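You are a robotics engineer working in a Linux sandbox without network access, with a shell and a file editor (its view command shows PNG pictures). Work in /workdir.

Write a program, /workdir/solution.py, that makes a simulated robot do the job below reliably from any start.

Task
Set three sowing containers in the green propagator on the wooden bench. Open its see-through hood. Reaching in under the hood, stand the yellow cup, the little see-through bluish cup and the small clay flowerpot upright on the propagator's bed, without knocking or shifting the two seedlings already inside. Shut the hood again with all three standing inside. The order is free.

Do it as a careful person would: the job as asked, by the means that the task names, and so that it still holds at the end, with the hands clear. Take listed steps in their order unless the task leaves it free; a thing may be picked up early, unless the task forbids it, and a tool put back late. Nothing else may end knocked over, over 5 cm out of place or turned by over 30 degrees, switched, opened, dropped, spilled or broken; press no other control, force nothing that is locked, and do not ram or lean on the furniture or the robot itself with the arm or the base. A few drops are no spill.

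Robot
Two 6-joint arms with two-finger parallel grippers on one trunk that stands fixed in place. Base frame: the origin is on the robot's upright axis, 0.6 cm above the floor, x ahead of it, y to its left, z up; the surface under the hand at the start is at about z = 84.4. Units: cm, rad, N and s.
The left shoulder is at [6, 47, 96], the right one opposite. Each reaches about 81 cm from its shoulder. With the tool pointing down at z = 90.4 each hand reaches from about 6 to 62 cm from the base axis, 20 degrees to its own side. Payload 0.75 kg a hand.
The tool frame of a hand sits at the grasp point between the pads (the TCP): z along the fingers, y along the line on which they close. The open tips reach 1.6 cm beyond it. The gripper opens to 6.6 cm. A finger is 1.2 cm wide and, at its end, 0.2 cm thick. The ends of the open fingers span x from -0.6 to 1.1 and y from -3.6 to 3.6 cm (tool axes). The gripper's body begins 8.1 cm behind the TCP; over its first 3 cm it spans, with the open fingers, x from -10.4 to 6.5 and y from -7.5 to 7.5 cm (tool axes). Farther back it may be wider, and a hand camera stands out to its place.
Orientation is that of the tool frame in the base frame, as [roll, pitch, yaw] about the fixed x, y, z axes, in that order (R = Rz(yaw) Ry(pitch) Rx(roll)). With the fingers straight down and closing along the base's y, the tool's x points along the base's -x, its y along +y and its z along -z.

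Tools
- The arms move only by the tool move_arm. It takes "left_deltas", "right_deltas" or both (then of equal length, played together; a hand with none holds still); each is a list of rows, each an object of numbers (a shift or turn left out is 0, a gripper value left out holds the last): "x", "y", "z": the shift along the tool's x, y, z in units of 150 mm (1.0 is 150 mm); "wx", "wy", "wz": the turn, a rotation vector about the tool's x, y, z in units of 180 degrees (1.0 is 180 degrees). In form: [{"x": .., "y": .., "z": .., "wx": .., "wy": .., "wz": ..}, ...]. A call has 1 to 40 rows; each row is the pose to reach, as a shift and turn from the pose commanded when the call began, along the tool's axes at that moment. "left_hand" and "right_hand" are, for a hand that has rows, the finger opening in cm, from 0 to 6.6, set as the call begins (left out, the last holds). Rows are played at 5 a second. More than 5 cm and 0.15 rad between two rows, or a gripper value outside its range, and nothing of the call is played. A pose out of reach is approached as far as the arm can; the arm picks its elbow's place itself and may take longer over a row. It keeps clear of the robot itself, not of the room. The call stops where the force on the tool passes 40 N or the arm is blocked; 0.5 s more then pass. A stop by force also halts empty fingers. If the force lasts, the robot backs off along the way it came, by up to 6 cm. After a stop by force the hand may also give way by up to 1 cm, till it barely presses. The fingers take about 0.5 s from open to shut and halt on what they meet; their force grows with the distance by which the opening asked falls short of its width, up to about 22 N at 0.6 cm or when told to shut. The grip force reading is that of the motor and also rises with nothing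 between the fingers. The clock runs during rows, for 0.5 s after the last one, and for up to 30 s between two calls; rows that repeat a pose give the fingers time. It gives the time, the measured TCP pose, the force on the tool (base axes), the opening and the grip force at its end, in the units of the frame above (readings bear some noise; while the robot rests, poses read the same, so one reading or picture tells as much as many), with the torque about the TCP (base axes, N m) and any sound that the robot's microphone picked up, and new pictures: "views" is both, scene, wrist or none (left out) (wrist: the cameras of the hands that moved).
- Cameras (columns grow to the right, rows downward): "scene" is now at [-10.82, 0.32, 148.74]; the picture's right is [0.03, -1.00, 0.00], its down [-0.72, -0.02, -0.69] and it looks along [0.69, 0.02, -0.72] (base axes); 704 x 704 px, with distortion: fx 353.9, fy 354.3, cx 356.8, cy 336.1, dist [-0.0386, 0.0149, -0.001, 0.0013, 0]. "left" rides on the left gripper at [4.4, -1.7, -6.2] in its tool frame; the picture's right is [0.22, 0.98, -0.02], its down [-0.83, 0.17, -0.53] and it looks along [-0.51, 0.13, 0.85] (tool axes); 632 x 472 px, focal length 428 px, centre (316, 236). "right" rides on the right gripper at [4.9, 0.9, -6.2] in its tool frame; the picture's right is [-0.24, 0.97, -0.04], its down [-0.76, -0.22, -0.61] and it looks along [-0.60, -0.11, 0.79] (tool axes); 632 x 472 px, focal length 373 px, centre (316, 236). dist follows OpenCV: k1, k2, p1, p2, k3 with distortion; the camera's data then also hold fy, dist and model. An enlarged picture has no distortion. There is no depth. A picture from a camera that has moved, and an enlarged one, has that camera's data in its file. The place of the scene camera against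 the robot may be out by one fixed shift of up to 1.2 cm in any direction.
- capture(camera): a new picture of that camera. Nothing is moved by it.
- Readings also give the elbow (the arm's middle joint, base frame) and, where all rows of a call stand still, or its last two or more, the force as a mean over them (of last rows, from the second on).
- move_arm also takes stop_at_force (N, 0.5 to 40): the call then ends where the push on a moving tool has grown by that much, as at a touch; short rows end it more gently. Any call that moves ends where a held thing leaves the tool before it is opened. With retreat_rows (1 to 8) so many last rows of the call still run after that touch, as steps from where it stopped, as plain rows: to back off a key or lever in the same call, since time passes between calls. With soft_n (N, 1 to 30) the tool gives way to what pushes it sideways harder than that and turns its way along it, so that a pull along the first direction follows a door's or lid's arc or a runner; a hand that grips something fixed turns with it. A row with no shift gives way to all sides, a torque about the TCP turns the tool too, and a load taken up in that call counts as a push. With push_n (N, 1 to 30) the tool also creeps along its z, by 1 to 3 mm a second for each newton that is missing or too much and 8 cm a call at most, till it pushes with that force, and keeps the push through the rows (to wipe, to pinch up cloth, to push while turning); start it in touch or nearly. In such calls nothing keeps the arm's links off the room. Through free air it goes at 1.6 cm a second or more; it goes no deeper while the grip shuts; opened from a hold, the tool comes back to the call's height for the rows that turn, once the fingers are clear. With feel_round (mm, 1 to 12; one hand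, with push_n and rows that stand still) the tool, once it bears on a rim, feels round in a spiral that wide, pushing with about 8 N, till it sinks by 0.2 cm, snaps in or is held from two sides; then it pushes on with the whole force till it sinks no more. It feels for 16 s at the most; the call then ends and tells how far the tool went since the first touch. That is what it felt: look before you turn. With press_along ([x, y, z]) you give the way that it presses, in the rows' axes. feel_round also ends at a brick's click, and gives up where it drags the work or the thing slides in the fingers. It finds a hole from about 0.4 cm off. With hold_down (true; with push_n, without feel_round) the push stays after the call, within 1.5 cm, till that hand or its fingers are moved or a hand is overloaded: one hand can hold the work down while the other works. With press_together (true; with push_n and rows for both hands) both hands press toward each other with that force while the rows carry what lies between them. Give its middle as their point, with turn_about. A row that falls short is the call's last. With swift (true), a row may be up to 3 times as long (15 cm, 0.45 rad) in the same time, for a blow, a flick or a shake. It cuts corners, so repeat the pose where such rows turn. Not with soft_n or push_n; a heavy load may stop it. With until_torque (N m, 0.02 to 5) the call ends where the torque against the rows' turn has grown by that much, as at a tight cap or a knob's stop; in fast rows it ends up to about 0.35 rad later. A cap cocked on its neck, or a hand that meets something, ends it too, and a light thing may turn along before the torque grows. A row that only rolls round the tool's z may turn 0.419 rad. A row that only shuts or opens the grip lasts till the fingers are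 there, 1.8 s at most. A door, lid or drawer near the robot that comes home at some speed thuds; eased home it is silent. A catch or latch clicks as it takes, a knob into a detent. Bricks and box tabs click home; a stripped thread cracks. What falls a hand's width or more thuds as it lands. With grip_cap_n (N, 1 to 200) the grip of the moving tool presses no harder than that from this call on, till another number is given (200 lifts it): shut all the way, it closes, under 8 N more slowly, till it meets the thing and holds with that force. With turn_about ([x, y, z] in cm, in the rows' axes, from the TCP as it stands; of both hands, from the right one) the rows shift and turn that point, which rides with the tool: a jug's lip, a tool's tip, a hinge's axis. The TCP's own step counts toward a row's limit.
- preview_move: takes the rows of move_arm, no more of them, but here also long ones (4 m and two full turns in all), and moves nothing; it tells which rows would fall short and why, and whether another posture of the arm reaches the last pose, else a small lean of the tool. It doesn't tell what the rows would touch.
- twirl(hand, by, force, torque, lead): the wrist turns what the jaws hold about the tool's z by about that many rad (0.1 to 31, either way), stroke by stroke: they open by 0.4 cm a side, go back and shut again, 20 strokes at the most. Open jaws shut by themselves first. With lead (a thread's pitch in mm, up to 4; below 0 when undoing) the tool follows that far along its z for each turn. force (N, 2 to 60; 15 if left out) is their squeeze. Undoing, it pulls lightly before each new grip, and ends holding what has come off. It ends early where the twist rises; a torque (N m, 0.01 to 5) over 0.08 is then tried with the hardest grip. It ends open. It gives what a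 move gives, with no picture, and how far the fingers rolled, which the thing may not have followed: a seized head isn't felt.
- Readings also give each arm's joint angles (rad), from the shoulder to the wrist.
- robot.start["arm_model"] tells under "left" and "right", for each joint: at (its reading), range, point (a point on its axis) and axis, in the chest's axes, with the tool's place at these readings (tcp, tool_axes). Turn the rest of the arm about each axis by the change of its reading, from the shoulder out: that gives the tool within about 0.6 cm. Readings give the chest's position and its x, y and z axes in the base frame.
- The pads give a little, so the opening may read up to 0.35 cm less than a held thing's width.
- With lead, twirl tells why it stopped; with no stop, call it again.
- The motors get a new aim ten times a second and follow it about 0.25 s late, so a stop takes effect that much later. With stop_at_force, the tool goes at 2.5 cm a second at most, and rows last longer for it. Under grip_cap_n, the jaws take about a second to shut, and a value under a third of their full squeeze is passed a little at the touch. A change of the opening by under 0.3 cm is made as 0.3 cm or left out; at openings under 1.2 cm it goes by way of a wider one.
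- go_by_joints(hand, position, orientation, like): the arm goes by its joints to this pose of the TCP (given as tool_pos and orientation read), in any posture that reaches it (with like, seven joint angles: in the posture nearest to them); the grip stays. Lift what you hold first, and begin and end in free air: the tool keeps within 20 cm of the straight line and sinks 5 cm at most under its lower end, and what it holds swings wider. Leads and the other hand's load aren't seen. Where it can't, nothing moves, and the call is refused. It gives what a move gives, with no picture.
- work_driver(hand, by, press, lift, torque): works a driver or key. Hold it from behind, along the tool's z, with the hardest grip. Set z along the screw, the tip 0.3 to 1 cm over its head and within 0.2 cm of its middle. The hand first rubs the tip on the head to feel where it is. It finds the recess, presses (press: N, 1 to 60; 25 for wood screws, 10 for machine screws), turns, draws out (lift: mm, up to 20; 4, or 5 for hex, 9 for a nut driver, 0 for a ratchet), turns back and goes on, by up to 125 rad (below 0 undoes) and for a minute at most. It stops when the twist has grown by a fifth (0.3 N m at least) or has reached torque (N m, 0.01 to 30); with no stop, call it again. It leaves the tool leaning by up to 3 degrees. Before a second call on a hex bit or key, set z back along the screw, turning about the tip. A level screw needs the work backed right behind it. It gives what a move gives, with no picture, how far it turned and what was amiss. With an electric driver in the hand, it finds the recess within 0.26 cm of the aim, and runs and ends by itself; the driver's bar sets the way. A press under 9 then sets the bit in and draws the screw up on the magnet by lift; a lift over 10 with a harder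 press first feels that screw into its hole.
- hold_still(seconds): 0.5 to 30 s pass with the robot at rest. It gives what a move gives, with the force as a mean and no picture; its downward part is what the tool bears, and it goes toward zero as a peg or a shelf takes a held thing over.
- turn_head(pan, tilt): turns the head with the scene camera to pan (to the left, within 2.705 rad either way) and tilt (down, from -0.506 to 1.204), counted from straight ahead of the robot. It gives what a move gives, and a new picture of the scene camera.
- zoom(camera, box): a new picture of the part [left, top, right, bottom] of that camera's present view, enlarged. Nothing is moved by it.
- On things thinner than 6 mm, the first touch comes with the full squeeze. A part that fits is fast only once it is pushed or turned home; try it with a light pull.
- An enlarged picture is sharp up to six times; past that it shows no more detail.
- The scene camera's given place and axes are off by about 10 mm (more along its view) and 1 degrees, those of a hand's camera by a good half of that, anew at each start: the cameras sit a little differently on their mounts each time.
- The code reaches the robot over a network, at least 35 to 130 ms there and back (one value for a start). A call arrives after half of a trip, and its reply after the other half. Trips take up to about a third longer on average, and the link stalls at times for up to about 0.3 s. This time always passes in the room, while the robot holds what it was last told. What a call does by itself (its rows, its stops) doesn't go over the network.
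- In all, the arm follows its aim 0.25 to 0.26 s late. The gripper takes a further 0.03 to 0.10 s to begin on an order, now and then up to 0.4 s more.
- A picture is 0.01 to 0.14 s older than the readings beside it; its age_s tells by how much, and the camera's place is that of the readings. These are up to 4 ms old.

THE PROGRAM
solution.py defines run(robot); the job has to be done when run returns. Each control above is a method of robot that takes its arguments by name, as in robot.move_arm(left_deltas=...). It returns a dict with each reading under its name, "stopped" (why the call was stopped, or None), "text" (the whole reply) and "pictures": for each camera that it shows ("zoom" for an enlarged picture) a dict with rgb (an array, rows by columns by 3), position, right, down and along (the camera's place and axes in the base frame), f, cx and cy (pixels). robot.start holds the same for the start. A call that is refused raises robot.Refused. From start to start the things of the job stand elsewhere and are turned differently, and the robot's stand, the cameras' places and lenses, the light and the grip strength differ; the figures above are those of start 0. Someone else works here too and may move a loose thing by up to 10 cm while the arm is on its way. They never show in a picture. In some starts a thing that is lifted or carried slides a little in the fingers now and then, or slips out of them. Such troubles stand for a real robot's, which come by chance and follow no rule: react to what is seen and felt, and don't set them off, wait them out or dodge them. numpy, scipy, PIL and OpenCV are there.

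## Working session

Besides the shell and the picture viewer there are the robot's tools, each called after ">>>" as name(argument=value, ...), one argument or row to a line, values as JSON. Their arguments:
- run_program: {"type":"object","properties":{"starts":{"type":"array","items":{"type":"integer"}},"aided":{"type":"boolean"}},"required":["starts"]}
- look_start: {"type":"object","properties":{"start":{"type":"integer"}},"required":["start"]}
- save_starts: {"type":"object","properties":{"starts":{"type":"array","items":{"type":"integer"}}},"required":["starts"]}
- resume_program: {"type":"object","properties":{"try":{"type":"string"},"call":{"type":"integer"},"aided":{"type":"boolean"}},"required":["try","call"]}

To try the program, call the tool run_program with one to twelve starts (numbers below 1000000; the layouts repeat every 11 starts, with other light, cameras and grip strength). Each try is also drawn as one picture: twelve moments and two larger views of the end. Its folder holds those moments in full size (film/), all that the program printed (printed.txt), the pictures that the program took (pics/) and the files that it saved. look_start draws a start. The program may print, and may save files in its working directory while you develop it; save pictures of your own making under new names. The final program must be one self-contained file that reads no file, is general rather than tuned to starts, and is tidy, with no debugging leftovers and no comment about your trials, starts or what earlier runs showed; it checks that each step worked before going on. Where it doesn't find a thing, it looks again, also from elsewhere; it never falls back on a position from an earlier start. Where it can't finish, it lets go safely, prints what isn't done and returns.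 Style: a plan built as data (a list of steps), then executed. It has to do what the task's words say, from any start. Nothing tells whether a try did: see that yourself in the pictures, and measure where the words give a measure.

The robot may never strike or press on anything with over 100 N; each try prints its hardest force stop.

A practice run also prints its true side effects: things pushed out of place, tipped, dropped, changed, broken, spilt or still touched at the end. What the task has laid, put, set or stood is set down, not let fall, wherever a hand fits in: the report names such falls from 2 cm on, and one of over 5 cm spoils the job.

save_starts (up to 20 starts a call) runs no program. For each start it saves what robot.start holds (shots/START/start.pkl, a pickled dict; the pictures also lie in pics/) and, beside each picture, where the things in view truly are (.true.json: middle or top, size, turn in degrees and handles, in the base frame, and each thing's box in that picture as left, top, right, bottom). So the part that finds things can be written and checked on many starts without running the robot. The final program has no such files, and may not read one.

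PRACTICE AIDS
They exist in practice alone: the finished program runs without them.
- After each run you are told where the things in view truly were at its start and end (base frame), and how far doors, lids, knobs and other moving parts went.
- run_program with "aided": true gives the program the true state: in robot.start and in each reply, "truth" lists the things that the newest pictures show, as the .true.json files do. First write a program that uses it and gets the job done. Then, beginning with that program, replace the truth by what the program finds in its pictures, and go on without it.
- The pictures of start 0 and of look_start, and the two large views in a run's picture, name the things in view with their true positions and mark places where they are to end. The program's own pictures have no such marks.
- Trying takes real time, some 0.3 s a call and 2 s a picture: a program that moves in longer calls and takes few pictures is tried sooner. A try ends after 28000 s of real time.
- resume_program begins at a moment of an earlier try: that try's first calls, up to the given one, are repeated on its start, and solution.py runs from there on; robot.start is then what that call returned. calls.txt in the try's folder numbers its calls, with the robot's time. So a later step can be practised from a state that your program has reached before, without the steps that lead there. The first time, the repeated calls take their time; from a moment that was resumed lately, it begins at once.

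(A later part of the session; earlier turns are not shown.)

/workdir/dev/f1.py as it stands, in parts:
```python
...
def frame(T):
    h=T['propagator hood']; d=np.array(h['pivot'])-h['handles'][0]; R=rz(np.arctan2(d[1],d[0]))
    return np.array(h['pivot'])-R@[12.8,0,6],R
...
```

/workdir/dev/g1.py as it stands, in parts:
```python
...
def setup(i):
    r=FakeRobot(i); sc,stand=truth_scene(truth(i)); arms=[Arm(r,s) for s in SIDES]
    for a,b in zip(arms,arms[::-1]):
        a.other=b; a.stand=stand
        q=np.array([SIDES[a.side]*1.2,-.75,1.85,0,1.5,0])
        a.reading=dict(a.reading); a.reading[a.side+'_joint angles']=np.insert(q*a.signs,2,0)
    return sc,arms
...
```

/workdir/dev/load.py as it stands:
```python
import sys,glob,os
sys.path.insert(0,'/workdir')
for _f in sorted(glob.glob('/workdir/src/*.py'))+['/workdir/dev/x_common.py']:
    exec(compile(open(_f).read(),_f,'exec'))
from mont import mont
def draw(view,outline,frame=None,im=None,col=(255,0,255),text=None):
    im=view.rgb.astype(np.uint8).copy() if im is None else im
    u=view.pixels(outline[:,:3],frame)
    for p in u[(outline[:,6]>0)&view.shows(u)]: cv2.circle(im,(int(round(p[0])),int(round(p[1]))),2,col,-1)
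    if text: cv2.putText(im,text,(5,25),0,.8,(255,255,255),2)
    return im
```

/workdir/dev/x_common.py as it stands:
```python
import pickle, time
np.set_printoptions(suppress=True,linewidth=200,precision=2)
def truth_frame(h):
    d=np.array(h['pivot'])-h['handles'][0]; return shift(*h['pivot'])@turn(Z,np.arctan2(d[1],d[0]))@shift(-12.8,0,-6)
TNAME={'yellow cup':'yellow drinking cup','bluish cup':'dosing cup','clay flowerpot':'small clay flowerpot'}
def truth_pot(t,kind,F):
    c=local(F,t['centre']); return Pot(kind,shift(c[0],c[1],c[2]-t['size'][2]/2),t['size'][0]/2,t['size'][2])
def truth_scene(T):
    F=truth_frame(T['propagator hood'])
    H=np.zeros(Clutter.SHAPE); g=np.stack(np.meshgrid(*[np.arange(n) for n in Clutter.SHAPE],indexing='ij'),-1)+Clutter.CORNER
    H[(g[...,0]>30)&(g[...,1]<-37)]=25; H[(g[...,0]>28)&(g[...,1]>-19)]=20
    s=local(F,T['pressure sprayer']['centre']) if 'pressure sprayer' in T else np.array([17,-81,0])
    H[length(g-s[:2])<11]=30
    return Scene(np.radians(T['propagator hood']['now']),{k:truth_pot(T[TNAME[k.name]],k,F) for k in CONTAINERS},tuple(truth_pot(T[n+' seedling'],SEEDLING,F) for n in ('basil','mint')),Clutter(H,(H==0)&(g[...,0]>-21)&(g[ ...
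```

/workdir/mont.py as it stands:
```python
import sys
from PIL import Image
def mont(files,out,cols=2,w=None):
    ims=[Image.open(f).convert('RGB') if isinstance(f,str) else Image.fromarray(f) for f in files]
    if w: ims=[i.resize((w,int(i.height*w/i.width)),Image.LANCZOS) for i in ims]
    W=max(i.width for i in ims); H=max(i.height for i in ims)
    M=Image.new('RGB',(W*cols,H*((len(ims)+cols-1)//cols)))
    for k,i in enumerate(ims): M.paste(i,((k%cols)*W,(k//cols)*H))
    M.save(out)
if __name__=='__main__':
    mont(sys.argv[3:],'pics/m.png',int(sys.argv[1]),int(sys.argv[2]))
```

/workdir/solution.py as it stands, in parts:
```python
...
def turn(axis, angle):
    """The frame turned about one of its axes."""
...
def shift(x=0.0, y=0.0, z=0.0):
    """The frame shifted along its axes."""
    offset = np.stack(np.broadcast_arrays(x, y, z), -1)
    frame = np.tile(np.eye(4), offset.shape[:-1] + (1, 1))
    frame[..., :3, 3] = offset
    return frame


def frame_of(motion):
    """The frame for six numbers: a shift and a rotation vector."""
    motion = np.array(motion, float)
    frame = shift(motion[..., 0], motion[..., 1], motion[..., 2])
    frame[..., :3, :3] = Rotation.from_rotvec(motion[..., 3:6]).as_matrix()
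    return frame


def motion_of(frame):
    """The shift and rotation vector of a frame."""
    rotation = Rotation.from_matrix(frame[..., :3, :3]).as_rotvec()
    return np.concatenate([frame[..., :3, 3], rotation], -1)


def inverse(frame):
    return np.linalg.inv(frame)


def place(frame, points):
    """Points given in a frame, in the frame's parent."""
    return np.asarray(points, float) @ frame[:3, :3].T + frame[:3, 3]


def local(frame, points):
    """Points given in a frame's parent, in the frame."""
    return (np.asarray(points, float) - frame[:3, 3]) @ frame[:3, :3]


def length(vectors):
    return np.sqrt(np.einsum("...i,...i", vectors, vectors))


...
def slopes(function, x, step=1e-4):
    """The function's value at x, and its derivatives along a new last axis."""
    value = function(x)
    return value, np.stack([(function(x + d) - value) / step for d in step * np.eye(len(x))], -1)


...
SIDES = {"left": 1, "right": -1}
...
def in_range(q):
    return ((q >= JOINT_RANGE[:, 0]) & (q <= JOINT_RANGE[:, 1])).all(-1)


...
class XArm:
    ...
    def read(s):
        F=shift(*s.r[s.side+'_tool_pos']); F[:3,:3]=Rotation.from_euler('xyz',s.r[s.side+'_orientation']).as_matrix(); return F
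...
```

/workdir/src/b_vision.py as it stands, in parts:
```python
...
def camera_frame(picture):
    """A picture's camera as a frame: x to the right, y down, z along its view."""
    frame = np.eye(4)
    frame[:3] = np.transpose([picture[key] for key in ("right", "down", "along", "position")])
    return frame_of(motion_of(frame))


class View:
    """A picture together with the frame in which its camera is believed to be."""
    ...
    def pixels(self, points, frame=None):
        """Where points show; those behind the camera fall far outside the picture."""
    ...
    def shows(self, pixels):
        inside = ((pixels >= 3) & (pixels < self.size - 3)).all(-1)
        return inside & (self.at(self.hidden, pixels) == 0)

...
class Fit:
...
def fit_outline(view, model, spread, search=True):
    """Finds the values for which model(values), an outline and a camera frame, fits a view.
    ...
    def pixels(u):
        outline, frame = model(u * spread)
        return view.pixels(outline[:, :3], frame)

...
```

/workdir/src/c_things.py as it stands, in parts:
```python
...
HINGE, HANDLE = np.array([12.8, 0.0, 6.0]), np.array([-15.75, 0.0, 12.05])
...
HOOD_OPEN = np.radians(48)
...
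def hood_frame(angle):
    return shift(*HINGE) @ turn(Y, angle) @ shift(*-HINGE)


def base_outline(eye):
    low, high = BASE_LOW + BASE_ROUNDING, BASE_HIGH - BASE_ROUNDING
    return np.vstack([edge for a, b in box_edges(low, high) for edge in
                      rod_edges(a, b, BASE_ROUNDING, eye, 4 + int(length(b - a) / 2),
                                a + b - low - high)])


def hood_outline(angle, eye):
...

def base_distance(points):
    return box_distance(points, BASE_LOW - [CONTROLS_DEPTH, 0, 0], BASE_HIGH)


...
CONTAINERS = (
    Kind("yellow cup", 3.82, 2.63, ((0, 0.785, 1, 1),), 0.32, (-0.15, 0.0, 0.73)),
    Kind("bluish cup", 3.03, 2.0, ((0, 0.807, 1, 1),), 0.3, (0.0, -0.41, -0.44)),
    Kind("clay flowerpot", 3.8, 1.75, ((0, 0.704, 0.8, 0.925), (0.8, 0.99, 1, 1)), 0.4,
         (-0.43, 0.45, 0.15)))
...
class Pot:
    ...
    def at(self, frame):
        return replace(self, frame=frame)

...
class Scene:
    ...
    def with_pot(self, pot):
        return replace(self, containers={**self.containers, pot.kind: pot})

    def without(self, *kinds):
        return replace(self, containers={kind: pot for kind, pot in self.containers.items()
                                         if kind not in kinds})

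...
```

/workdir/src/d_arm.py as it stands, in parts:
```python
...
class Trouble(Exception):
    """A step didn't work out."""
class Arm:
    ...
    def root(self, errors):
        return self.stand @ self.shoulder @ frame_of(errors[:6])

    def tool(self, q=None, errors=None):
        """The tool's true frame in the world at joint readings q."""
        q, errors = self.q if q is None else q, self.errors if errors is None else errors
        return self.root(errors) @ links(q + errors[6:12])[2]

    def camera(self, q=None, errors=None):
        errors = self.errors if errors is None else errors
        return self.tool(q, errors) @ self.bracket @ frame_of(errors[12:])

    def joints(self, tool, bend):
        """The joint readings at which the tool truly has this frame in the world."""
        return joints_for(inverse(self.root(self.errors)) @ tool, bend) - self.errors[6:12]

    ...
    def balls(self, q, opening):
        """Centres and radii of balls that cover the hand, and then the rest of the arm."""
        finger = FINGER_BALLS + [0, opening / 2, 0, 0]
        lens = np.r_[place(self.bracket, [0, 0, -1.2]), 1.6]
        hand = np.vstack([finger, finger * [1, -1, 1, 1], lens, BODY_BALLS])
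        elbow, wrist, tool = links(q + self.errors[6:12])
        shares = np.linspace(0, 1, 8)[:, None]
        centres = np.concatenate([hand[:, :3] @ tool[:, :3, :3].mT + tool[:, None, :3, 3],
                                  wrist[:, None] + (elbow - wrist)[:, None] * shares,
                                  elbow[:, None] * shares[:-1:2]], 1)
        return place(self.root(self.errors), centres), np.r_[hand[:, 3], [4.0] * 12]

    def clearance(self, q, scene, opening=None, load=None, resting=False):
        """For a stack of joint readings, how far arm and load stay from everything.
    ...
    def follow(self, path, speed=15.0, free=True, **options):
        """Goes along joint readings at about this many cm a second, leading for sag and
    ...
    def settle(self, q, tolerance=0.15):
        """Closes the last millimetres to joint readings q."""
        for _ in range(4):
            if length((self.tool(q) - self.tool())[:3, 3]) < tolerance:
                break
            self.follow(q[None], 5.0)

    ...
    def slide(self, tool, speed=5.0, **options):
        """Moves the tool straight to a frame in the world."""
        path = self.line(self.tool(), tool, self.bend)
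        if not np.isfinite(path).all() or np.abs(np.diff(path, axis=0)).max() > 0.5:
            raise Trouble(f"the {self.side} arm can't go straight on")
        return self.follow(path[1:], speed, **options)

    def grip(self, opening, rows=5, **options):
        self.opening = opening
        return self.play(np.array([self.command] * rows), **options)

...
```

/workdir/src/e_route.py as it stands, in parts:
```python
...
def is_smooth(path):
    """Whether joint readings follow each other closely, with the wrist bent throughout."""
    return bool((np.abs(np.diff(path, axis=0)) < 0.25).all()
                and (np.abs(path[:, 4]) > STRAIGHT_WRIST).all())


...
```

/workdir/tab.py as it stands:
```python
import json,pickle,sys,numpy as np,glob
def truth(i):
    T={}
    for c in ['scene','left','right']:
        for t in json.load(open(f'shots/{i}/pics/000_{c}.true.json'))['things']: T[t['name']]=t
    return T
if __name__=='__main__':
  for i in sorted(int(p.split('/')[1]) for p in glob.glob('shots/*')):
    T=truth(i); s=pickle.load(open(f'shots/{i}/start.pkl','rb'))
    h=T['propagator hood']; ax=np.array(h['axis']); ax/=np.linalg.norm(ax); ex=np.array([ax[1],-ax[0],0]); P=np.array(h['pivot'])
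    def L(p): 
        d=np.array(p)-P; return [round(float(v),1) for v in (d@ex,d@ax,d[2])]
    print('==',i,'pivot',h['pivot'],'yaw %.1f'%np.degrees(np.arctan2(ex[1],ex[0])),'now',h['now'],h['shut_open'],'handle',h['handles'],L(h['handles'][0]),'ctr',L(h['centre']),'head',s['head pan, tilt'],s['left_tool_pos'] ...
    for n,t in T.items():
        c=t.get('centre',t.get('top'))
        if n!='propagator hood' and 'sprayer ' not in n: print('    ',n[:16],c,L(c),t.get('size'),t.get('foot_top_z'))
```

```bash
cd /workdir && echo $PYTHONPATH; python3 dev/g1.py
```

```text
== layout 0 [array([ 6.89, 15.51]), array([-7.54, -2.03])]
yellow [ -2.36 -51.83] l 57 20: -9.0 -0.4 n-1 | 30: -9.0 0.3 n-1 | 40: -9.0 1.0 n-1 | 50: -9.0 2.1 n-1 | 60: -9.0 3.2 n-1 0.8s
yellow [ -2.36 -51.83] r 57 20: 7.5 -0.4 n0 | 30: 7.5 0.2 n0 | 40: 7.5 0.9 n0 | 50: 7.5 2.1 n3 s1 f0 b1 | 60: 7.5 3.2 n6 s1 f0 b1 0.3s
bluish [-12.26 -46.45] l 84 20: -9.0 3.8 n-1 | 30: -9.0 4.2 n-1 | 40: -9.0 4.8 n-1 | 50: -9.0 5.4 n-1 | 60: -9.0 5.2 n-1 1.4s
bluish [-12.26 -46.45] r 84 20: 4.2 3.6 n9 s-1 f1 b1 | 30: 4.2 4.2 n13 s-1 f1 b1 | 40: 4.7 4.8 n19 s-1 f1 b1 | 50: 5.3 5.1 n23 s-1 f1 b1 | 60: 4.5 4.6 n28 s-1 f1 b1 0.5s
clay f [  2.83 -31.02] l 69 20: -9.0 3.3 n-1 | 30: -9.0 3.9 n-1 | 40: -9.0 4.7 n-1 | 50: -9.0 4.8 n-1 | 60: 3.3 3.8 n15 s-1 f0 b1 1.1s
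clay f [  2.83 -31.02] r 69 20: 4.6 3.2 n6 s-1 f1 b1 | 30: 4.6 3.6 n8 s1 f1 b1 | 40: 4.8 4.3 n15 s-1 f1 b1 | 50: 5.5 4.4 n19 s-1 f1 b1 | 60: 4.7 3.8 n24 s-1 f1 b1 0.4s
== layout 1 [array([-3.46, 16.02]), array([-2.98,  4.37])]
yellow [ 19.75 -42.37] l 45 20: 7.2 0.5 n0 | 30: 7.2 1.1 n0 | 40: 7.2 2.2 n6 s1 f0 b1 | 50: 7.2 3.5 n12 s1 f0 b1 | 60: 7.2 4.9 n24 s-1 f0 b1 0.9s
bluish [ -1.12 -26.19] l 56 20: 3.9 3.9 n20 s1 f1 b1 | 30: 4.0 3.9 n26 s1 f1 b1 | 40: 4.6 4.6 n38 s-1 f1 b1 | 50: 5.1 5.1 n50 s-1 f1 b1 | 60: 4.3 4.6 n51 s-1 f1 b1 1.2s
clay f [ 32.64 -25.33] l 53 20: -9.0 3.8 n-1 | 30: 0.9 4.3 n-1 | 40: 1.3 4.6 n35 s1 f1 b1 | 50: 1.9 5.2 n48 s-1 f1 b1 | 60: 1.8 4.7 n48 s1 f1 b1 1.1s
== layout 2 [array([5.66, 2.18]), array([-7.04,  2.35])]
yellow [  1.65 -48.6 ] l 61 20: -9.0 0.1 n-1 | 30: -9.0 1.1 n-1 | 40: -9.0 2.2 n-1 | 50: -9.0 3.6 n-1 | 60: -9.0 4.6 n-1 0.9s
yellow [  1.65 -48.6 ] r 61 20: 6.8 0.1 n0 | 30: 6.8 1.1 n0 | 40: 6.8 2.2 n5 s-1 f0 b1 | 50: 6.8 3.6 n10 s1 f0 b1 | 60: 6.8 4.6 n16 s-1 f0 b1 0.5s
bluish [-13.26 -25.06] l 74 20: 3.0 3.9 n23 s-1 f1 b1 | 30: 3.0 4.0 n33 s1 f1 b1 | 40: 3.3 4.7 n49 s-1 f1 b1 | 50: 3.1 5.2 n59 s-1 f1 b1 | 60: 2.8 4.7 n61 s-1 f1 b1 1.2s
bluish [-13.26 -25.06] r 74 20: 4.0 3.6 n16 s-1 f1 b1 | 30: 4.0 4.0 n22 s-1 f1 b1 | 40: 4.6 4.7 n33 s-1 f1 b1 | 50: 4.7 5.2 n45 s-1 f1 b1 | 60: 4.7 4.8 n46 s-1 f1 b1 0.6s
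clay f [  0.92 -35.21] l 61 20: -9.0 3.2 n-1 | 30: -9.0 3.9 n-1 | 40: -9.0 4.6 n-1 | 50: -9.0 4.8 n-1 | 60: -9.0 3.8 n-1 0.9s
clay f [  0.92 -35.21] r 61 20: 4.6 3.2 n10 s-1 f1 b1 | 30: 4.6 3.8 n16 s-1 f1 b1 | 40: 4.7 4.5 n26 s-1 f1 b1 | 50: 4.3 4.7 n32 s-1 f1 b1 | 60: 4.1 3.8 n38 s-1 f1 b1 0.6s
== layout 3 [array([-1.34, 10.85]), array([ 1.56, -0.21])]
yellow [ 16.13 -34.64] l 31 20: 3.6 0.7 n0 | 30: 6.8 1.4 n0 | 40: 7.6 2.5 n6 s1 f0 b1 | 50: 7.6 3.5 n13 s1 f1 b1 | 60: 7.6 5.0 n19 s1 f0 b1 0.7s
bluish [ -0.91 -24.01] l 47 20: 3.3 3.7 n25 s1 f1 b1 | 30: 3.3 3.8 n30 s1 f1 b1 | 40: 3.4 4.4 n39 s-1 f1 b1 | 50: 3.5 4.9 n46 s-1 f1 b1 | 60: 3.6 4.7 n32 s-1 f1 b1 1.0s
clay f [ 21.37 -22.61] l 42 20: -9.0 3.8 n-1 | 30: -1.7 4.3 n-1 | 40: -1.2 4.6 n-1 | 50: -1.0 5.3 n-1 | 60: -1.3 4.9 n-1 0.9s
== layout 4 [array([ 4.88, 10.39]), array([-7.08,  1.51])]
yellow [  8.77 -39.59] l 53 20: 6.3 0.2 n0 | 30: 6.3 1.2 n0 | 40: 6.3 2.2 n8 s-1 f0 b1 | 50: 6.3 3.6 n16 s-1 f0 b1 | 60: 6.3 4.7 n22 s1 f1 b1 1.0s
bluish [  0.8 -25.3] l 74 20: 3.1 3.7 n25 s1 f1 b1 | 30: 3.9 4.0 n34 s1 f1 b1 | 40: 4.6 4.6 n45 s-1 f1 b1 | 50: 4.9 5.1 n53 s-1 f1 b1 | 60: 4.0 4.6 n58 s-1 f1 b1 1.4s
clay f [ 30.27 -26.53] l 53 20: -9.0 3.2 n-1 | 30: 1.8 3.8 n0 | 40: 1.3 4.4 n32 s-1 f1 b1 | 50: 2.8 4.6 n36 s1 f1 b1 | 60: 1.4 3.8 n39 s1 f1 b1 1.1s
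== layout 5 [array([ 7.8, 16.1]), array([6.2, 5.8])]
yellow [  5.6 -54.5] l 82 20: -9.0 -0.0 n-1 | 30: -9.0 1.0 n-1 | 40: -9.0 2.1 n-1 | 50: -9.0 3.6 n-1 | 60: -9.0 4.5 n-1 1.3s
yellow [  5.6 -54.5] r 82 20: 6.9 0.0 n0 | 30: 6.9 1.1 n0 | 40: 6.9 2.1 n5 s1 f0 b1 | 50: 6.9 3.6 n14 s1 f0 b1 | 60: 6.9 4.5 n27 s-1 f0 b1 0.5s
bluish [ -9.7 -45.6] l 103 20: -9.0 3.8 n-1 | 30: -9.0 4.1 n-1 | 40: -9.0 4.7 n-1 | 50: -9.0 5.3 n-1 | 60: -9.0 4.8 n-1 1.7s
bluish [ -9.7 -45.6] r 103 20: 4.1 3.8 n17 s1 f1 b1 | 30: 4.1 4.1 n29 s-1 f1 b1 | 40: 4.7 4.7 n46 s1 f1 b1 | 50: 5.3 5.3 n71 s1 f1 b1 | 60: 4.8 4.8 n82 s1 f1 b1 0.6s
clay f [  0.1 -41.8] l 82 20: -9.0 3.1 n-1 | 30: -9.0 3.8 n-1 | 40: -9.0 4.5 n-1 | 50: -9.0 4.6 n-1 | 60: -9.0 3.8 n-1 1.4s
clay f [  0.1 -41.8] r 82 20: 4.7 3.1 n10 s1 f1 b1 | 30: 4.7 3.8 n19 s1 f1 b1 | 40: 4.8 4.6 n33 s1 f1 b1 | 50: 4.8 4.7 n53 s1 f1 b1 | 60: 4.4 3.8 n66 s1 f1 b1 0.5s
== layout 6 [array([-4.18,  7.54]), array([ 6.28, -4.33])]
yellow [-15.03 -57.46] l 41 20: -9.0 1.2 n-1 | 30: -9.0 1.2 n-1 | 40: -9.0 2.2 n-1 | 50: 6.8 3.6 n24 s-1 f0 b1 | 60: 6.8 4.8 n28 s1 f0 b1 0.7s
yellow [-15.03 -57.46] r 41 20: 6.8 -9.0 n0 | 30: 6.8 -9.0 n0 | 40: 6.8 -9.0 n0 | 50: 6.8 -9.0 n0 | 60: 6.8 -9.0 n0 0.1s
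bluish [-14.73 -30.82] l 63 20: 3.5 3.5 n26 s1 f1 b1 | 30: 3.8 3.7 n34 s1 f1 b1 | 40: 4.3 4.3 n43 s1 f1 b1 | 50: 4.8 4.8 n49 s1 f1 b1 | 60: 4.2 4.4 n30 s1 f1 b1 1.2s
bluish [-14.73 -30.82] r 63 20: 3.5 -9.0 n0 | 30: 3.8 -9.0 n0 | 40: 4.3 -9.0 n0 | 50: 4.8 -9.0 n0 | 60: 3.9 -9.0 n0 0.1s
clay f [ 11.89 -49.  ] l 48 20: -9.0 3.7 n-1 | 30: -9.0 4.4 n-1 | 40: -9.0 4.6 n-1 | 50: -9.0 5.3 n-1 | 60: -9.0 4.8 n-1 0.9s
clay f [ 11.89 -49.  ] r 48 20: 4.4 -9.0 n0 | 30: 4.4 -9.0 n0 | 40: 4.6 -9.0 n0 | 50: 5.3 -9.0 n0 | 60: 4.4 -9.0 n0 0.1s
== layout 7 [array([ 1.42, 11.13]), array([ 1.45, -2.95])]
yellow [-14.48 -59.52] l 21 20: -9.0 0.8 n-1 | 30: -9.0 1.5 n-1 | 40: -9.0 2.5 n-1 | 50: -9.0 3.5 n-1 | 60: -9.0 5.0 n-1 0.2s
yellow [-14.48 -59.52] r 21 20: 6.1 0.6 n0 | 30: 6.1 1.0 n0 | 40: 6.1 2.1 n4 s1 f0 b1 | 50: 6.1 3.5 n7 s1 f0 b1 | 60: 6.1 5.0 n15 s1 f0 b1 0.3s
bluish [-13.26 -27.5 ] l 47 20: -9.0 3.7 n-1 | 30: 3.9 3.8 n35 s1 f1 b1 | 40: 4.4 4.4 n41 s-1 f1 b1 | 50: 4.8 4.9 n47 s-1 f1 b1 | 60: 4.3 4.8 n34 s1 f1 b1 0.6s
bluish [-13.26 -27.5 ] r 47 20: 3.7 3.7 n14 s1 f1 b1 | 30: 3.9 3.8 n19 s1 f1 b1 | 40: 4.5 4.4 n25 s1 f1 b1 | 50: 4.9 4.9 n31 s1 f1 b1 | 60: 3.9 4.2 n27 s1 f0 b1 0.4s
clay f [  4.85 -33.06] l 20 20: -9.0 3.1 n-1 | 30: -9.0 3.8 n-1 | 40: -9.0 4.7 n-1 | 50: -9.0 4.9 n-1 | 60: -9.0 3.8 n-1 0.2s
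clay f [  4.85 -33.06] r 20 20: 4.8 3.1 n7 s1 f1 b1 | 30: 4.8 3.6 n10 s1 f1 b1 | 40: 4.9 4.3 n12 s1 f1 b1 | 50: 5.6 4.4 n12 s1 f1 b1 | 60: 4.5 3.8 n14 s1 f1 b1 0.3s
== layout 8 [array([-6.43,  6.77]), array([ 7.55, -4.42])]
yellow [-13.3  -41.42] l 61 20: -9.0 0.4 n-1 | 30: -9.0 1.2 n-1 | 40: -9.0 2.3 n-1 | 50: 8.0 3.6 n16 s1 f0 b1 | 60: 8.0 4.8 n33 s1 f0 b1 1.0s
yellow [-13.3  -41.42] r 61 20: 8.0 -9.0 n0 | 30: 7.9 0.4 n0 | 40: 8.0 1.1 n0 | 50: 8.0 2.9 n6 s-1 f0 b1 | 60: 8.0 4.8 n12 s1 f0 b1 0.2s
bluish [ -6.03 -28.86] l 80 20: 3.9 3.9 n26 s1 f1 b1 | 30: 3.8 3.9 n35 s1 f1 b1 | 40: 3.6 4.6 n48 s-1 f1 b1 | 50: 3.6 5.1 n54 s-1 f1 b1 | 60: 2.3 4.5 n55 s1 f1 b1 1.4s
bluish [ -6.03 -28.86] r 80 20: 3.9 2.8 n1 s1 f0 b1 | 30: 3.2 3.9 n6 s1 f1 b1 | 40: 3.5 4.1 n13 s1 f1 b1 | 50: 2.9 5.1 n26 s1 f1 b1 | 60: 2.3 4.3 n37 s1 f1 b1 0.2s
clay f [  6.76 -36.62] l 71 20: -9.0 3.8 n-1 | 30: -9.0 4.3 n-1 | 40: -9.0 4.6 n-1 | 50: -9.0 5.3 n-1 | 60: -9.0 4.6 n-1 1.2s
clay f [  6.76 -36.62] r 71 20: 4.4 2.3 n1 s1 f1 b1 | 30: 4.4 3.9 n5 s1 f1 b1 | 40: 4.7 4.1 n13 s1 f1 b1 | 50: 5.3 5.0 n24 s1 f1 b1 | 60: 4.3 4.3 n36 s1 f1 b1 0.2s
== layout 9 [array([-5.27, 15.64]), array([ 7.62, 10.24])]
yellow [  6.48 -58.52] l 79 20: -9.0 1.3 n-1 | 30: -9.0 1.7 n-1 | 40: -9.0 2.7 n-1 | 50: -9.0 3.8 n-1 | 60: 4.6 4.8 n60 s1 f1 b1 1.5s
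yellow [  6.48 -58.52] r 79 20: -9.0 -9.0 n-1 | 30: 6.2 -9.0 n0 | 40: 6.2 -9.0 n0 | 50: 6.2 -9.0 n0 | 60: 6.2 -9.0 n0 0.1s
bluish [  3.78 -25.99] l 94 20: 3.3 3.4 n36 s-1 f1 b1 | 30: 3.7 3.7 n48 s-1 f1 b1 | 40: 4.2 4.2 n72 s-1 f1 b1 | 50: 4.7 4.7 n93 s-1 f1 b1 | 60: 4.0 4.4 n39 s-1 f1 b1 1.9s
clay f [ 14.22 -35.36] l 90 20: -9.0 3.9 n-1 | 30: 3.1 4.3 n47 s1 f1 b1 | 40: 4.6 4.6 n71 s-1 f1 b1 | 50: 5.2 5.3 n81 s-1 f1 b1 | 60: 4.8 4.9 n90 s-1 f1 b1 1.8s
== layout 10 [array([-5.38, 15.36]), array([-3.83, -1.57])]
yellow [  6.88 -43.52] l 40 20: 7.0 0.5 n0 | 30: 7.0 1.3 n0 | 40: 7.0 2.4 n3 s1 f0 b1 | 50: 7.0 3.5 n6 s1 f0 b1 | 60: 7.0 4.9 n11 s1 f1 b1 0.8s
bluish [-13.16 -38.76] l 52 20: 3.8 3.9 n13 s-1 f1 b1 | 30: 3.9 3.9 n17 s-1 f1 b1 | 40: 4.5 4.6 n21 s-1 f1 b1 | 50: 5.0 5.1 n26 s-1 f1 b1 | 60: 4.3 4.6 n28 s-1 f1 b1 1.1s
clay f [ 17.23 -25.32] l 44 20: 1.0 3.6 n9 s-1 f1 b1 | 30: 2.1 4.5 n13 s-1 f1 b1 | 40: 3.8 4.7 n19 s-1 f1 b1 | 50: 4.6 5.1 n22 s-1 f1 b1 | 60: 3.6 4.8 n25 s-1 f1 b1 0.9s
```

```bash
cd /workdir && ls -t dev | head -5; cat dev/v1.py dev/v2.py | cut -c1-260
```

```text
g1.py
fing9.pkl
fing8.pkl
fing6.pkl
f6.py
import sys; sys.path.insert(0,'dev'); sys.path.insert(0,'.')
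from core0 import *
from mont import mont
o=pickle.load(open('runs/003_start0/out.pkl','rb'))
ims=[]
for k in (0,1,2):
  for w,j in ((3.0,1),(3.0,2)):
    if (k,w) not in o: continue
    r=o[k,w][0]; c=o[k,w][j]; p,R=pose(r,'left')
    im=(255*(c['rgb']/255.)**0.6).astype(np.uint8).copy()
    ax=0 if k==0 else 1
    for a in range(-12,13,1):
        for z in range(-24,4,1):
            u=project(c,p+R[:,ax]*a+R[:,2]*z)
            cv2.circle(im,tuple(int(v) for v in u),2 if a%5==0 and z%5==0 else 1,(255,0,0) if a==0 or z==0 else (0,255,255) if a%5==0 or z%5==0 else (255,255,0),-1)
    ims.append(im)
mont(ims[0::2]+ims[1::2],'pics/m.png',3)
import sys; sys.path.insert(0,'dev'); sys.path.insert(0,'.')
from core0 import *
from mont import mont
ims=[]
for s,k in ((1,'cam'),(1,'prop'),(3,'prop'),(2,'prop'),(1,'wide'),(3,'wide')):
    o=pickle.load(open(f'runs/004_start{s}/out.pkl','rb'))
    ims.append(o[k]['rgb'])
mont(ims,'pics/m.png',3)
```

```bash
cd /workdir && cat dev/f5.py dev/f4.py | cut -c1-300
```

```text
from load import *
import PIL.Image
im=np.full((600,1800,3),255,np.uint8)
for k,s in enumerate((6,8,9)):
    D=pickle.load(open(f'dev/cal{s}.pkl','rb')); lg=D['log']
    qc=np.array([l[0] for l in lg]); q=np.array([l[1] for l in lg]); d=(qc[1:]-q[:-1]); qc=qc[1:]; q=q[1:]; Ld=loads(q); e=np.degrees(q-qc)
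    for j in range(6):
        m=abs(d[:,j])>.1; sg=np.sign(d[m,j]); A=np.c_[Ld[m,j],sg,sg*abs(Ld[m,j]),sg*0+1]; x=np.linalg.lstsq(A,e[m,j],rcond=None)[0]
        print(s,j,x,'rms %.2f of %.2f'%((e[m,j]-A@x).std(),e[m,j].std()),'load',Ld[:,j].min().round(2),Ld[:,j].max().round(2))
        for l,ee,g in zip(Ld[m,j],e[m,j],sg): cv2.circle(im,(int(300*j+150+l/[1,8,4,1,1,.15][j]*140+k*(j==0)*20),int(300-ee*100)),2+k,(255,0,0) if g>0 else (0,0,255),1)
im[300]=0; im[:,150::300]=150; im[100::100,::4]=150
PIL.Image.fromarray(im).save('pics/m.png')
from load import *
sh=np.array([6,47,96.01])
def sk(v): return np.array([[0,-v[2],v[1]],[v[2],0,-v[0]],[-v[1],v[0],0]])
def feats(o,D):
    q=o['q']; T=o['read']; R=T[:3,:3]; I=np.eye(3); O=0*I
    T0=links(sh,q)[2]
    J=slopes(lambda q:np.r_[links(sh,q)[2][:3,3],motion_of(links(sh,q)[2]@inverse(T0))[3:]],q)[1]
    F={}
    F['bp']=np.vstack([I,O]); F['br']=np.vstack([O,I])*.05; F['tp']=np.vstack([R,O]); F['tr']=np.vstack([O,R])*.05
    F['jo']=J*.03; F['jr']=J*np.r_[0,0,0,1,1,1][:,None]*.03; F['fl']=(J*loads(q))[:,1:]*.01; F['bl']=J*np.sign(o['qc']-o['q0'])*.01; F['sg']=(J*np.tanh(loads(q)*20))[:,1:]*.01
    F['jg']=J*(q-[0,-.3,1.6,0,0,0])*.02
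    F['dq']=J*(q-o['qc'])
    p=(T[:3,3]-[35,40,110])/30
    F['lp']=np.hstack([F['bp']*k for k in p]); F['lr']=np.hstack([F['br']*k for k in p])
    F['js']=np.hstack([J*np.sin(q),J*np.cos(q)])*.02
    F['qr']=np.hstack([F['br']*k for k in np.r_[np.sin(q),np.cos(q)]])*.3
    F['qp']=np.hstack([F['bp']*k for k in np.r_[np.sin(q),np.cos(q)]])*.3
    return F
for keys in ('bp tp br tr','bp tp tr jo','bp tp tr jo fl','tp tr jo fl','bp tp br tr jo fl','bp tp tr jo jr fl','bp tp tr jo fl jg','bp tp tr jo fl sg','bp tp tr jo fl bl','bp tp tr jo fl dq','bp tp tr jo fl js','bp tp br tr lp lr','bp tp br tr qr qp','bp tp br tr jo jr fl sg bl jg'):
  line=[]
  for s in (6,8,9):
    D=pickle.load(open(f'dev/cal{s}.pkl','rb')); A=[];b=[];W=[]
    for o in D['obs']:
        E=o['true']@inverse(D['mount']); e=np.r_[E[:3,3]-o['read'][:3,3],motion_of(E@inverse(o['read']))[3:]]
        Rc=o['true'][:3,:3]; G=np.block([[Rc,-sk(E[:3,3]-o['true'][:3,3])@Rc],[0*Rc,Rc]])
        C=G@np.linalg.inv(o['fit'][2]+np.eye(6)*1e-3)@G.T*4
        if np.sqrt(np.trace(C[:3,:3]))>.4: continue
        F=feats(o,D); A.append(np.hstack([F[k] for k in keys.split()])); b.append(e); W.append(np.linalg.inv(C+np.diag([.1**2]*3+[.003**2]*3)))
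    A,b,W=map(np.array,(A,b,W)); w=np.ones(len(b))
    for it in range(5):
        Hs=np.einsum('nik,nij,njl,n->nkl',A,W,A,w,optimize=True); gs=np.einsum('nik,nij,nj,n->nk',A,W,b,w); H=Hs.sum(0)+np.eye(A.shape[2]); x=np.linalg.solve(H,gs.sum(0))
        r=b-A@x; m=np.einsum('ni,nij,nj->n',r,W,r); w=1/(1+(m/(4*np.median(m)))**2)
    r=np.array([b[i]-A[i]@np.linalg.solve(H-Hs[i],gs.sum(0)-gs[i]) for i in range(len(b))])
    line.append('%d: %.2fcm %.2fdeg'%(len(b),np.median(length(r[:,:3])),np.degrees(np.median(length(r[:,3:])))))
    if keys in sys.argv[1:]: print(x)
  print('%-35s'%keys,line)
```

```bash
cd /workdir && cat > src/g_calibrate.py <<'EOF'
# --------------------------------------------------------------------------------------
# Calibrating an arm by its hand's pictures of the propagator
# --------------------------------------------------------------------------------------

SIGHTING_NOISE = np.diag(np.repeat([0.08, 0.002], 3) ** 2)
SIGHTINGS_NEEDED = 6


def camera_slope(arm, q):
    """How the hand camera's frame at joint readings q depends on the arm's errors."""
    back = inverse(arm.camera(q))
    return slopes(lambda errors: motion_of(back @ arm.camera(q, errors)), arm.errors, 1e-6)[1]


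def take_sighting(arm, scene):
    """Refines the arm's calibration by a picture from where it is; tells whether it could."""
    view, slope = arm.view(), camera_slope(arm, arm.q)
    spread = np.sqrt(np.diag(slope @ arm.doubt @ slope.T + 9 * SIGHTING_NOISE))
    outline = propagator_outline(scene.hood_angle, view.eye)
    fit = fit_outline(view, lambda values: (outline, view.frame @ frame_of(values)), spread)
    DEBUG('sighting', view, outline, view.frame @ frame_of(fit.values), fit)
    if fit.support < 0.45 or fit.visible < 0.3:
        return False
    information = fit.information / 4
    information = np.linalg.solve(np.eye(6) + information @ SIGHTING_NOISE, information)
    arm.sightings.append((arm.q, view.frame @ frame_of(fit.values), information))
    arm.calibrate()
    return True


def viewing_poses(arm, scene, count=600):
    """Random joint readings at which the hand's camera overlooks the propagator."""
    def between(low, high):
        return RANDOM.uniform(low, high, count)

    cameras = (shift(between(-10, -4), between(-8, 8), 8) @ turn(Z, between(-1.3, 1.3))
               @ turn(Y, between(0.5, 1.3)) @ shift(x=-between(33, 48)) @ turn(Y, np.pi / 2)
               @ turn(Z, between(-np.pi, np.pi)) @ turn(X, -0.12))
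    q = arm.joints(cameras @ inverse(arm.bracket), 1)
    return q[(q[:, 4] > BENT_WRIST) & in_range(q, 0.15) & (arm.clearance(q, scene) > 7)]


def calibrate(arm, scene):
    """Looks at the propagator from the poses that tell most about the arm's errors."""
    def worth(q):
        slope = camera_slope(arm, q)
        gain = np.linalg.slogdet(slope @ arm.doubt @ slope.T + 4 * SIGHTING_NOISE)[1]
        return gain - length((q - arm.q) * JOINT_WEIGHTS)

    for _ in range(2 * SIGHTINGS_NEEDED):
        poses = viewing_poses(arm, scene)[:30]
        if len(arm.sightings) >= SIGHTINGS_NEEDED or not len(poses):
            break
        go(arm, max(poses, key=worth), scene, 6.0)
        take_sighting(arm, scene)
    if len(arm.sightings) < SIGHTINGS_NEEDED - 2:
        raise Trouble(f"the {arm.side} hand's camera doesn't make out the propagator")


EOF
python3 - <<'EOF'
p='/workdir/src/c_things.py'; s=open(p).read()
s=s.replace('''def base_distance(points):''','''def propagator_outline(angle, eye):
    return np.vstack([base_outline(eye), hood_outline(angle, eye)])


def base_distance(points):''')
open(p,'w').write(s)
EOF
cat >> dev/x_common.py <<'EOF'
_dbg=[0]
def DEBUG(name,view=None,outline=None,frame=None,fit=None,*rest):
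    _dbg[0]+=1
    if not isinstance(view,View): print('  #',name,*[x for x in (view,outline,frame,fit)+rest if x is not None]); return
    txt='%s %.2f %.2f'%(name,fit.support,fit.visible) if fit else name
    print('  #%03d'%_dbg[0],txt,fit.values if fit else '',*rest)
    if SAVE:
        im=(255*(view.rgb/255)**.75).astype(np.uint8)
        if outline is not None:
            u=view.pixels(outline[:,:3],frame)
            for p in u[(outline[:,6]>0)&view.shows(u)]: cv2.circle(im,(int(round(p[0])),int(round(p[1]))),2,(255,0,255),-1)
        cv2.putText(im,'%03d '%_dbg[0]+txt,(5,25),0,.8,(255,255,255),2)
        cv2.imwrite(SAVE+'d%03d_%s.jpg'%(_dbg[0],name.replace(' ','_')),im[...,::-1])
SAVE='./'
EOF
cat >> dev/load.py <<'EOF'
SAVE=None
EOF
cat > dev/exp1.py <<'EOF'
DOWN=np.diag([-1.,1,-1,1])
def xpinch(pot,side,lean,flip,depth=None):
    r_in=pot.radius-pot.kind.wall; w=.55; al=.3
    if depth is None: depth=min((1.2*r_in-2*w*np.cos(lean))/np.tan(lean+al)-w*np.sin(lean),2.0)
    ahead=min((depth+w*np.sin(lean))*np.tan(lean+al)/2,.55*r_in)
    z0,r0,z1,r1=pot.kind.profile[-1]; taper=np.arctan2((r1-r0)*pot.radius,(z1-z0)*pot.height)
    return shift(0,side*(pot.radius-pot.kind.wall/2-ahead**2/r_in/4),pot.height)@turn(X,-side*taper)@shift(ahead,0,-depth)@turn(Y,-lean)@DOWN@turn(Z,flip*np.pi)@shift(-.25,0,-1.6)
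def tr(robot): return {t['name']:t for t in robot.capture(camera='scene')['truth']}
def zoom_at(robot,P,radius):
    cam=robot.capture(camera='scene')['pictures']['scene']; v=View(cam,camera_frame(cam))
    u=v.pixels(P); h=max(58,radius*cam['f']/local(v.frame,P)[2]); u=np.clip(u,h,704-h)
    return robot.zoom(camera='scene',box=[int(u[0]-h),int(u[1]-h),int(u[0]+h),int(u[1]+h)])
def run(robot):
    T={t['name']:t for t in robot.start['truth']}; sc,stand=truth_scene(T); F=inverse(stand)
    arms={s:Arm(robot,s) for s in SIDES}
    for s,a in arms.items(): a.other=arms['left' if s=='right' else 'right']; a.stand=stand
    a=arms['left']; t0=time.time(); calibrate(a,sc); print('cal',a.errors,a.reading['time'],time.time()-t0)
    # hood
    ang=np.linspace(sc.hood_angle,HOOD_OPEN,25); best=(-9,)
    for p0 in np.radians([10,20,30,40]):
      for p1 in np.radians([30,40,50,60]):
        for hd in np.radians([-40,-30,-20,-10,0,10,20,30,40]):
          for roll in (1,-1):
            P=np.array([place(hood_frame(x),HANDLE) for x in ang])
            fr=shift(*P.T)@turn(Y,np.linspace(p0,p1,25))@turn(Z,hd)@turn(Y,np.pi/2)@turn(Z,np.pi/2*roll)@shift(x=-.25)
            q=a.joints(np.concatenate([fr[:1]@shift(z=-5),fr,fr[-1:]@shift(z=-5)]),1)
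            if not in_range(q,.1).all() or not is_smooth(q[1:-1]): continue
            c=a.clearance(q[:1],sc,3.5)[0]
            s=min(q[:,4].min(),.6)-abs(hd)*.5+min(c,2)*.2-abs(p0-.45)*.2-abs(p1-.8)*.2
            if s>best[0]: best=(s,np.degrees([p0,p1,hd]),roll,c,q,fr)
    print(best[:4]); q,fr=best[4:]
    a.opening=3.5; go(a,q[0],sc); a.settle(q[0]); print('pre',motion_of(inverse(a.tool(q[0]))@a.tool()))
    DEBUG('pre',a.view(),propagator_outline(sc.hood_angle,a.camera()[:3,3]))
    a.slide(fr[0]); a.settle(q[1]); print('at',motion_of(inverse(fr[0])@a.tool()))
    DEBUG('at',a.view(),propagator_outline(sc.hood_angle,a.camera()[:3,3]))
    a.grip(1.5)
    for i in range(0,24,4):
        ok=a.follow(q[2+i:6+i],6,free=False); r=a.reading
        print('lift',ok,np.degrees(ang[i+4]).round(1),tr(robot)['propagator hood']['now'],motion_of(inverse(fr[i+4])@a.tool()),r['left_wrist_force'],a.width)
    print(r['text'])
    a.grip(3.5); sc=replace(sc,hood_angle=HOOD_OPEN); a.slide(fr[-1]@shift(z=-5)); robot.hold_still(seconds=10); print(tr(robot)['propagator hood'])
    for k in CONTAINERS:
      for lean,depth in ((30,None),(40,None),(50,None),(60,.6),(50,1.6)):
        T=tr(robot)
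        if TNAME[k.name] not in T or T[TNAME[k.name]].get('tilt',0)>10: print('lost',k.name); break
        pot=sc.containers[k]; pot=pot.at(truth_pot(T[TNAME[k.name]],k,F).frame); sc=sc.with_pot(pot); best=(-9,)
        for side in (1,-1):
          for flip in (0,1):
            G=xpinch(pot,side,np.radians(lean),flip,depth); fr=pot.frame@turn(Z,np.radians(np.arange(-180,180,10.)))@G
            q=a.joints(fr,1); q2=a.joints(shift(z=5)@fr,1)
            c=np.minimum(np.minimum(a.clearance(q,sc.without(k),3.0),a.clearance(q2,sc,3.0)),2)+np.nan_to_num(np.minimum(np.minimum(q[:,4],q2[:,4]),.7),nan=-9)*3; j=c.argmax()
            if c[j]>best[0]: best=(c[j],side,flip,G,fr[j],q[j],q2[j])
        if best[0]<2: print('skip',k.name,lean,best[0]); continue
        _,side,flip,G,fr,q,q2=best; a.opening=3.0
        go(a,q2,sc); a.settle(q2); DEBUG('hover',a.view(),pot.outline(a.camera()[:3,3]))
        a.slide(fr,free=False); a.settle(q); e=(a.tool()-fr)[:3,3]
        def st():
            t=tr(robot).get(TNAME[k.name]); 
            return (local(F,t['centre'])-place(a.tool()@inverse(G),[0,0,pot.height/2]),t.get('tilt')) if t else None
        s0=st(); a.grip(0); w=a.width; s1=st()
        a.slide(shift(z=5)@fr); s2=st(); w2=a.width
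        DEBUG('held',a.view(),pot.at(a.tool()@inverse(G)).outline(a.camera()[:3,3])); zoom_at(robot,place(F,a.tool()[:3,3]),12)
        a.slide(shift(z=3)@fr,15); a.slide(shift(z=5)@fr,15); robot.hold_still(seconds=10); s3=st()
        a.slide(fr,free=False); a.grip(3.0); a.slide(shift(z=5)@fr)
        print(k.name,lean,depth,side,flip,'err',e,'w',w,w2,'before',s0,'shut',s1,'lift',s2,'later',s3)
EOF
cat > build.sh <<'EOF'
#!/bin/bash
# build.sh [experiment]: with an experiment or "debug", keeps the debugging hooks
cd /workdir
if [ -z "$1" ]; then cat src/*.py | grep -v '^ *DEBUG(' > solution.py
elif [ "$1" = debug ]; then cat src/*.py dev/x_common.py > solution.py
else cat src/*.py dev/x_common.py "$1" > solution.py; fi
python3 -c "import ast;ast.parse(open('solution.py').read())" && wc -l solution.py
EOF
chmod +x build.sh; ./build.sh dev/exp1.py
```

```text
1072 solution.py
```

>>> run_program(
  starts=[10],
  aided=true,
)

```text
start 10: the program crashed; ended at 26 s after 7 calls; force stops 0; side effects: none; picture: runs/009_start10/film.png
truly, at the start (base frame, cm): propagator hood middle [49.1, 65.1, 101.8], turned to 8.2 degrees (shut 0.0, open 48.0); dosing cup middle [37.1, 25.5, 88.0], turned 109.0 degrees; yellow drinking cup middle [57.4, 22.0, 90.0], turned 3.0 degrees; small clay flowerpot middle [66.6, 40.8, 88.3], turned -51.0 degrees; basil seedling middle [41.5, 80.0, 92.9], turned 142.0 degrees; mint seedling middle [44.1, 63.2, 92.9], turned 87.0 degrees; bean seed tub middle [51.0, -47.0, 90.0], turned -86.0 degrees; limewash pot middle [46.2, -66.3, 88.0], turned -86.0 degrees; propagator switch middle [32.2, 78.1, 87.3], turned to -0.0 degrees (shut 0.0, open 40.0); sprayer thumb button middle [65.8, -23.0, 108.7], slid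 to -0.0 (shut 0.0, open 0.5)
truly, at the end (base frame, cm): propagator hood middle [49.1, 65.1, 101.8], turned to 8.2 degrees (shut 0.0, open 48.0); dosing cup middle [37.1, 25.5, 88.0], turned 109.0 degrees; yellow drinking cup middle [57.4, 22.0, 90.0], turned 3.0 degrees; small clay flowerpot middle [66.6, 40.8, 88.3], turned -51.0 degrees; basil seedling middle [41.5, 80.0, 92.9], turned 142.0 degrees; mint seedling middle [44.1, 63.2, 92.9], turned 87.0 degrees; bean seed tub middle [51.0, -47.0, 90.0], turned -86.0 degrees; limewash pot middle [46.2, -66.3, 88.0], turned -86.0 degrees; propagator switch middle [32.2, 78.1, 87.3], turned to -0.0 degrees (shut 0.0, open 40.0); sprayer thumb button middle [65.8, -23.0, 108.7], slid to -0.0 (shut 0.0, open 0.5)
truly, parts that move: propagator hood turns from 0 (shut) to 48 (open) degrees: 8.2 at the start, 8.2 to 8.2 on the way, 8.2 at the end; propagator switch turns from 0 (shut) to 40 (open) degrees: -0 at the start, -0 to -0 on the way, -0 at the end; sprayer thumb button slides from 0 (shut) to 5 (open) mm: -0 at the start, -0 to -0 on the way, -0 at the end; seed drawer slides from 0 (shut) to 288 (open) mm: 0 at the start, 0 to 0 on the way, 0 at the end
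  #001 sighting 0.75 0.53 [-0.97 -0.5  -0.7  -0.03  0.15 -0.04]
  #002 sighting 0.75 0.56 [-0.5  -1.75 -0.09 -0.06  0.03 -0.01]
  #003 sighting 0.67 0.53 [-0.05  0.34 -0.41  0.03  0.01 -0.  ]
Traceback (most recent call last):
  File "solution.py", line 1024, in run
    a=arms['left']; t0=time.time(); calibrate(a,sc); print('cal',a.errors,a.reading['time'],time.time()-t0)
                                    ~~~~~~~~~^^^^^^
  File "solution.py", line 977, in calibrate
    raise Trouble(f"the {arm.side} hand's camera doesn't make out the propagator")
<run_path>.Trouble: the left hand's camera doesn't make out the propagator
```

```bash
cd /workdir && python3 mont.py 3 500 runs/009_start10/d00*.jpg && cat > dev/g2.py <<'EOF'
from g1 import *
for i in range(11):
    sc,arms=setup(i); t=time.time()
    print(i,[len(viewing_poses(a,sc,3000)) for a in arms],time.time()-t)
EOF
python3 dev/g2.py
```

```text
0 [816, 554] 0.11969113349914551
1 [559, 0] 0.04777812957763672
2 [0, 0] 0.08745384216308594
3 [982, 1] 0.0709381103515625
4 [0, 0] 0.05812954902648926
5 [0, 0] 0.08032655715942383
6 [0, 0] 0.08449864387512207
7 [0, 0] 0.12615108489990234
8 [1158, 299] 0.09328508377075195
9 [0, 0] 0.06528449058532715
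10 [879, 0] 0.06491208076477051
```

View /workdir/pics/m.png

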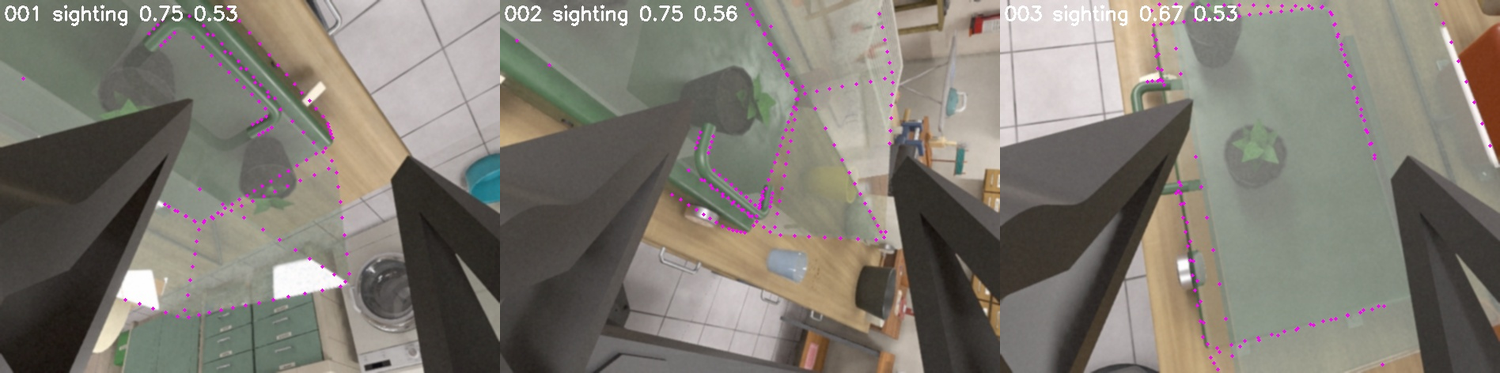

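```bash
cd /workdir && python3 - <<'EOF'
p='/workdir/src/d_arm.py'; s=open(p).read()
s=s.replace("""        return place(self.root(self.errors), centres), np.r_[hand[:, 3], [4.0] * 12]
""","""        return place(self.root(self.errors), centres), np.r_[hand[:, 3], [4] * 8, 0, 4, 4, 4]
""")
open(p,'w').write(s)
EOF
./build.sh dev/exp1.py
```

```text
1072 solution.py
```

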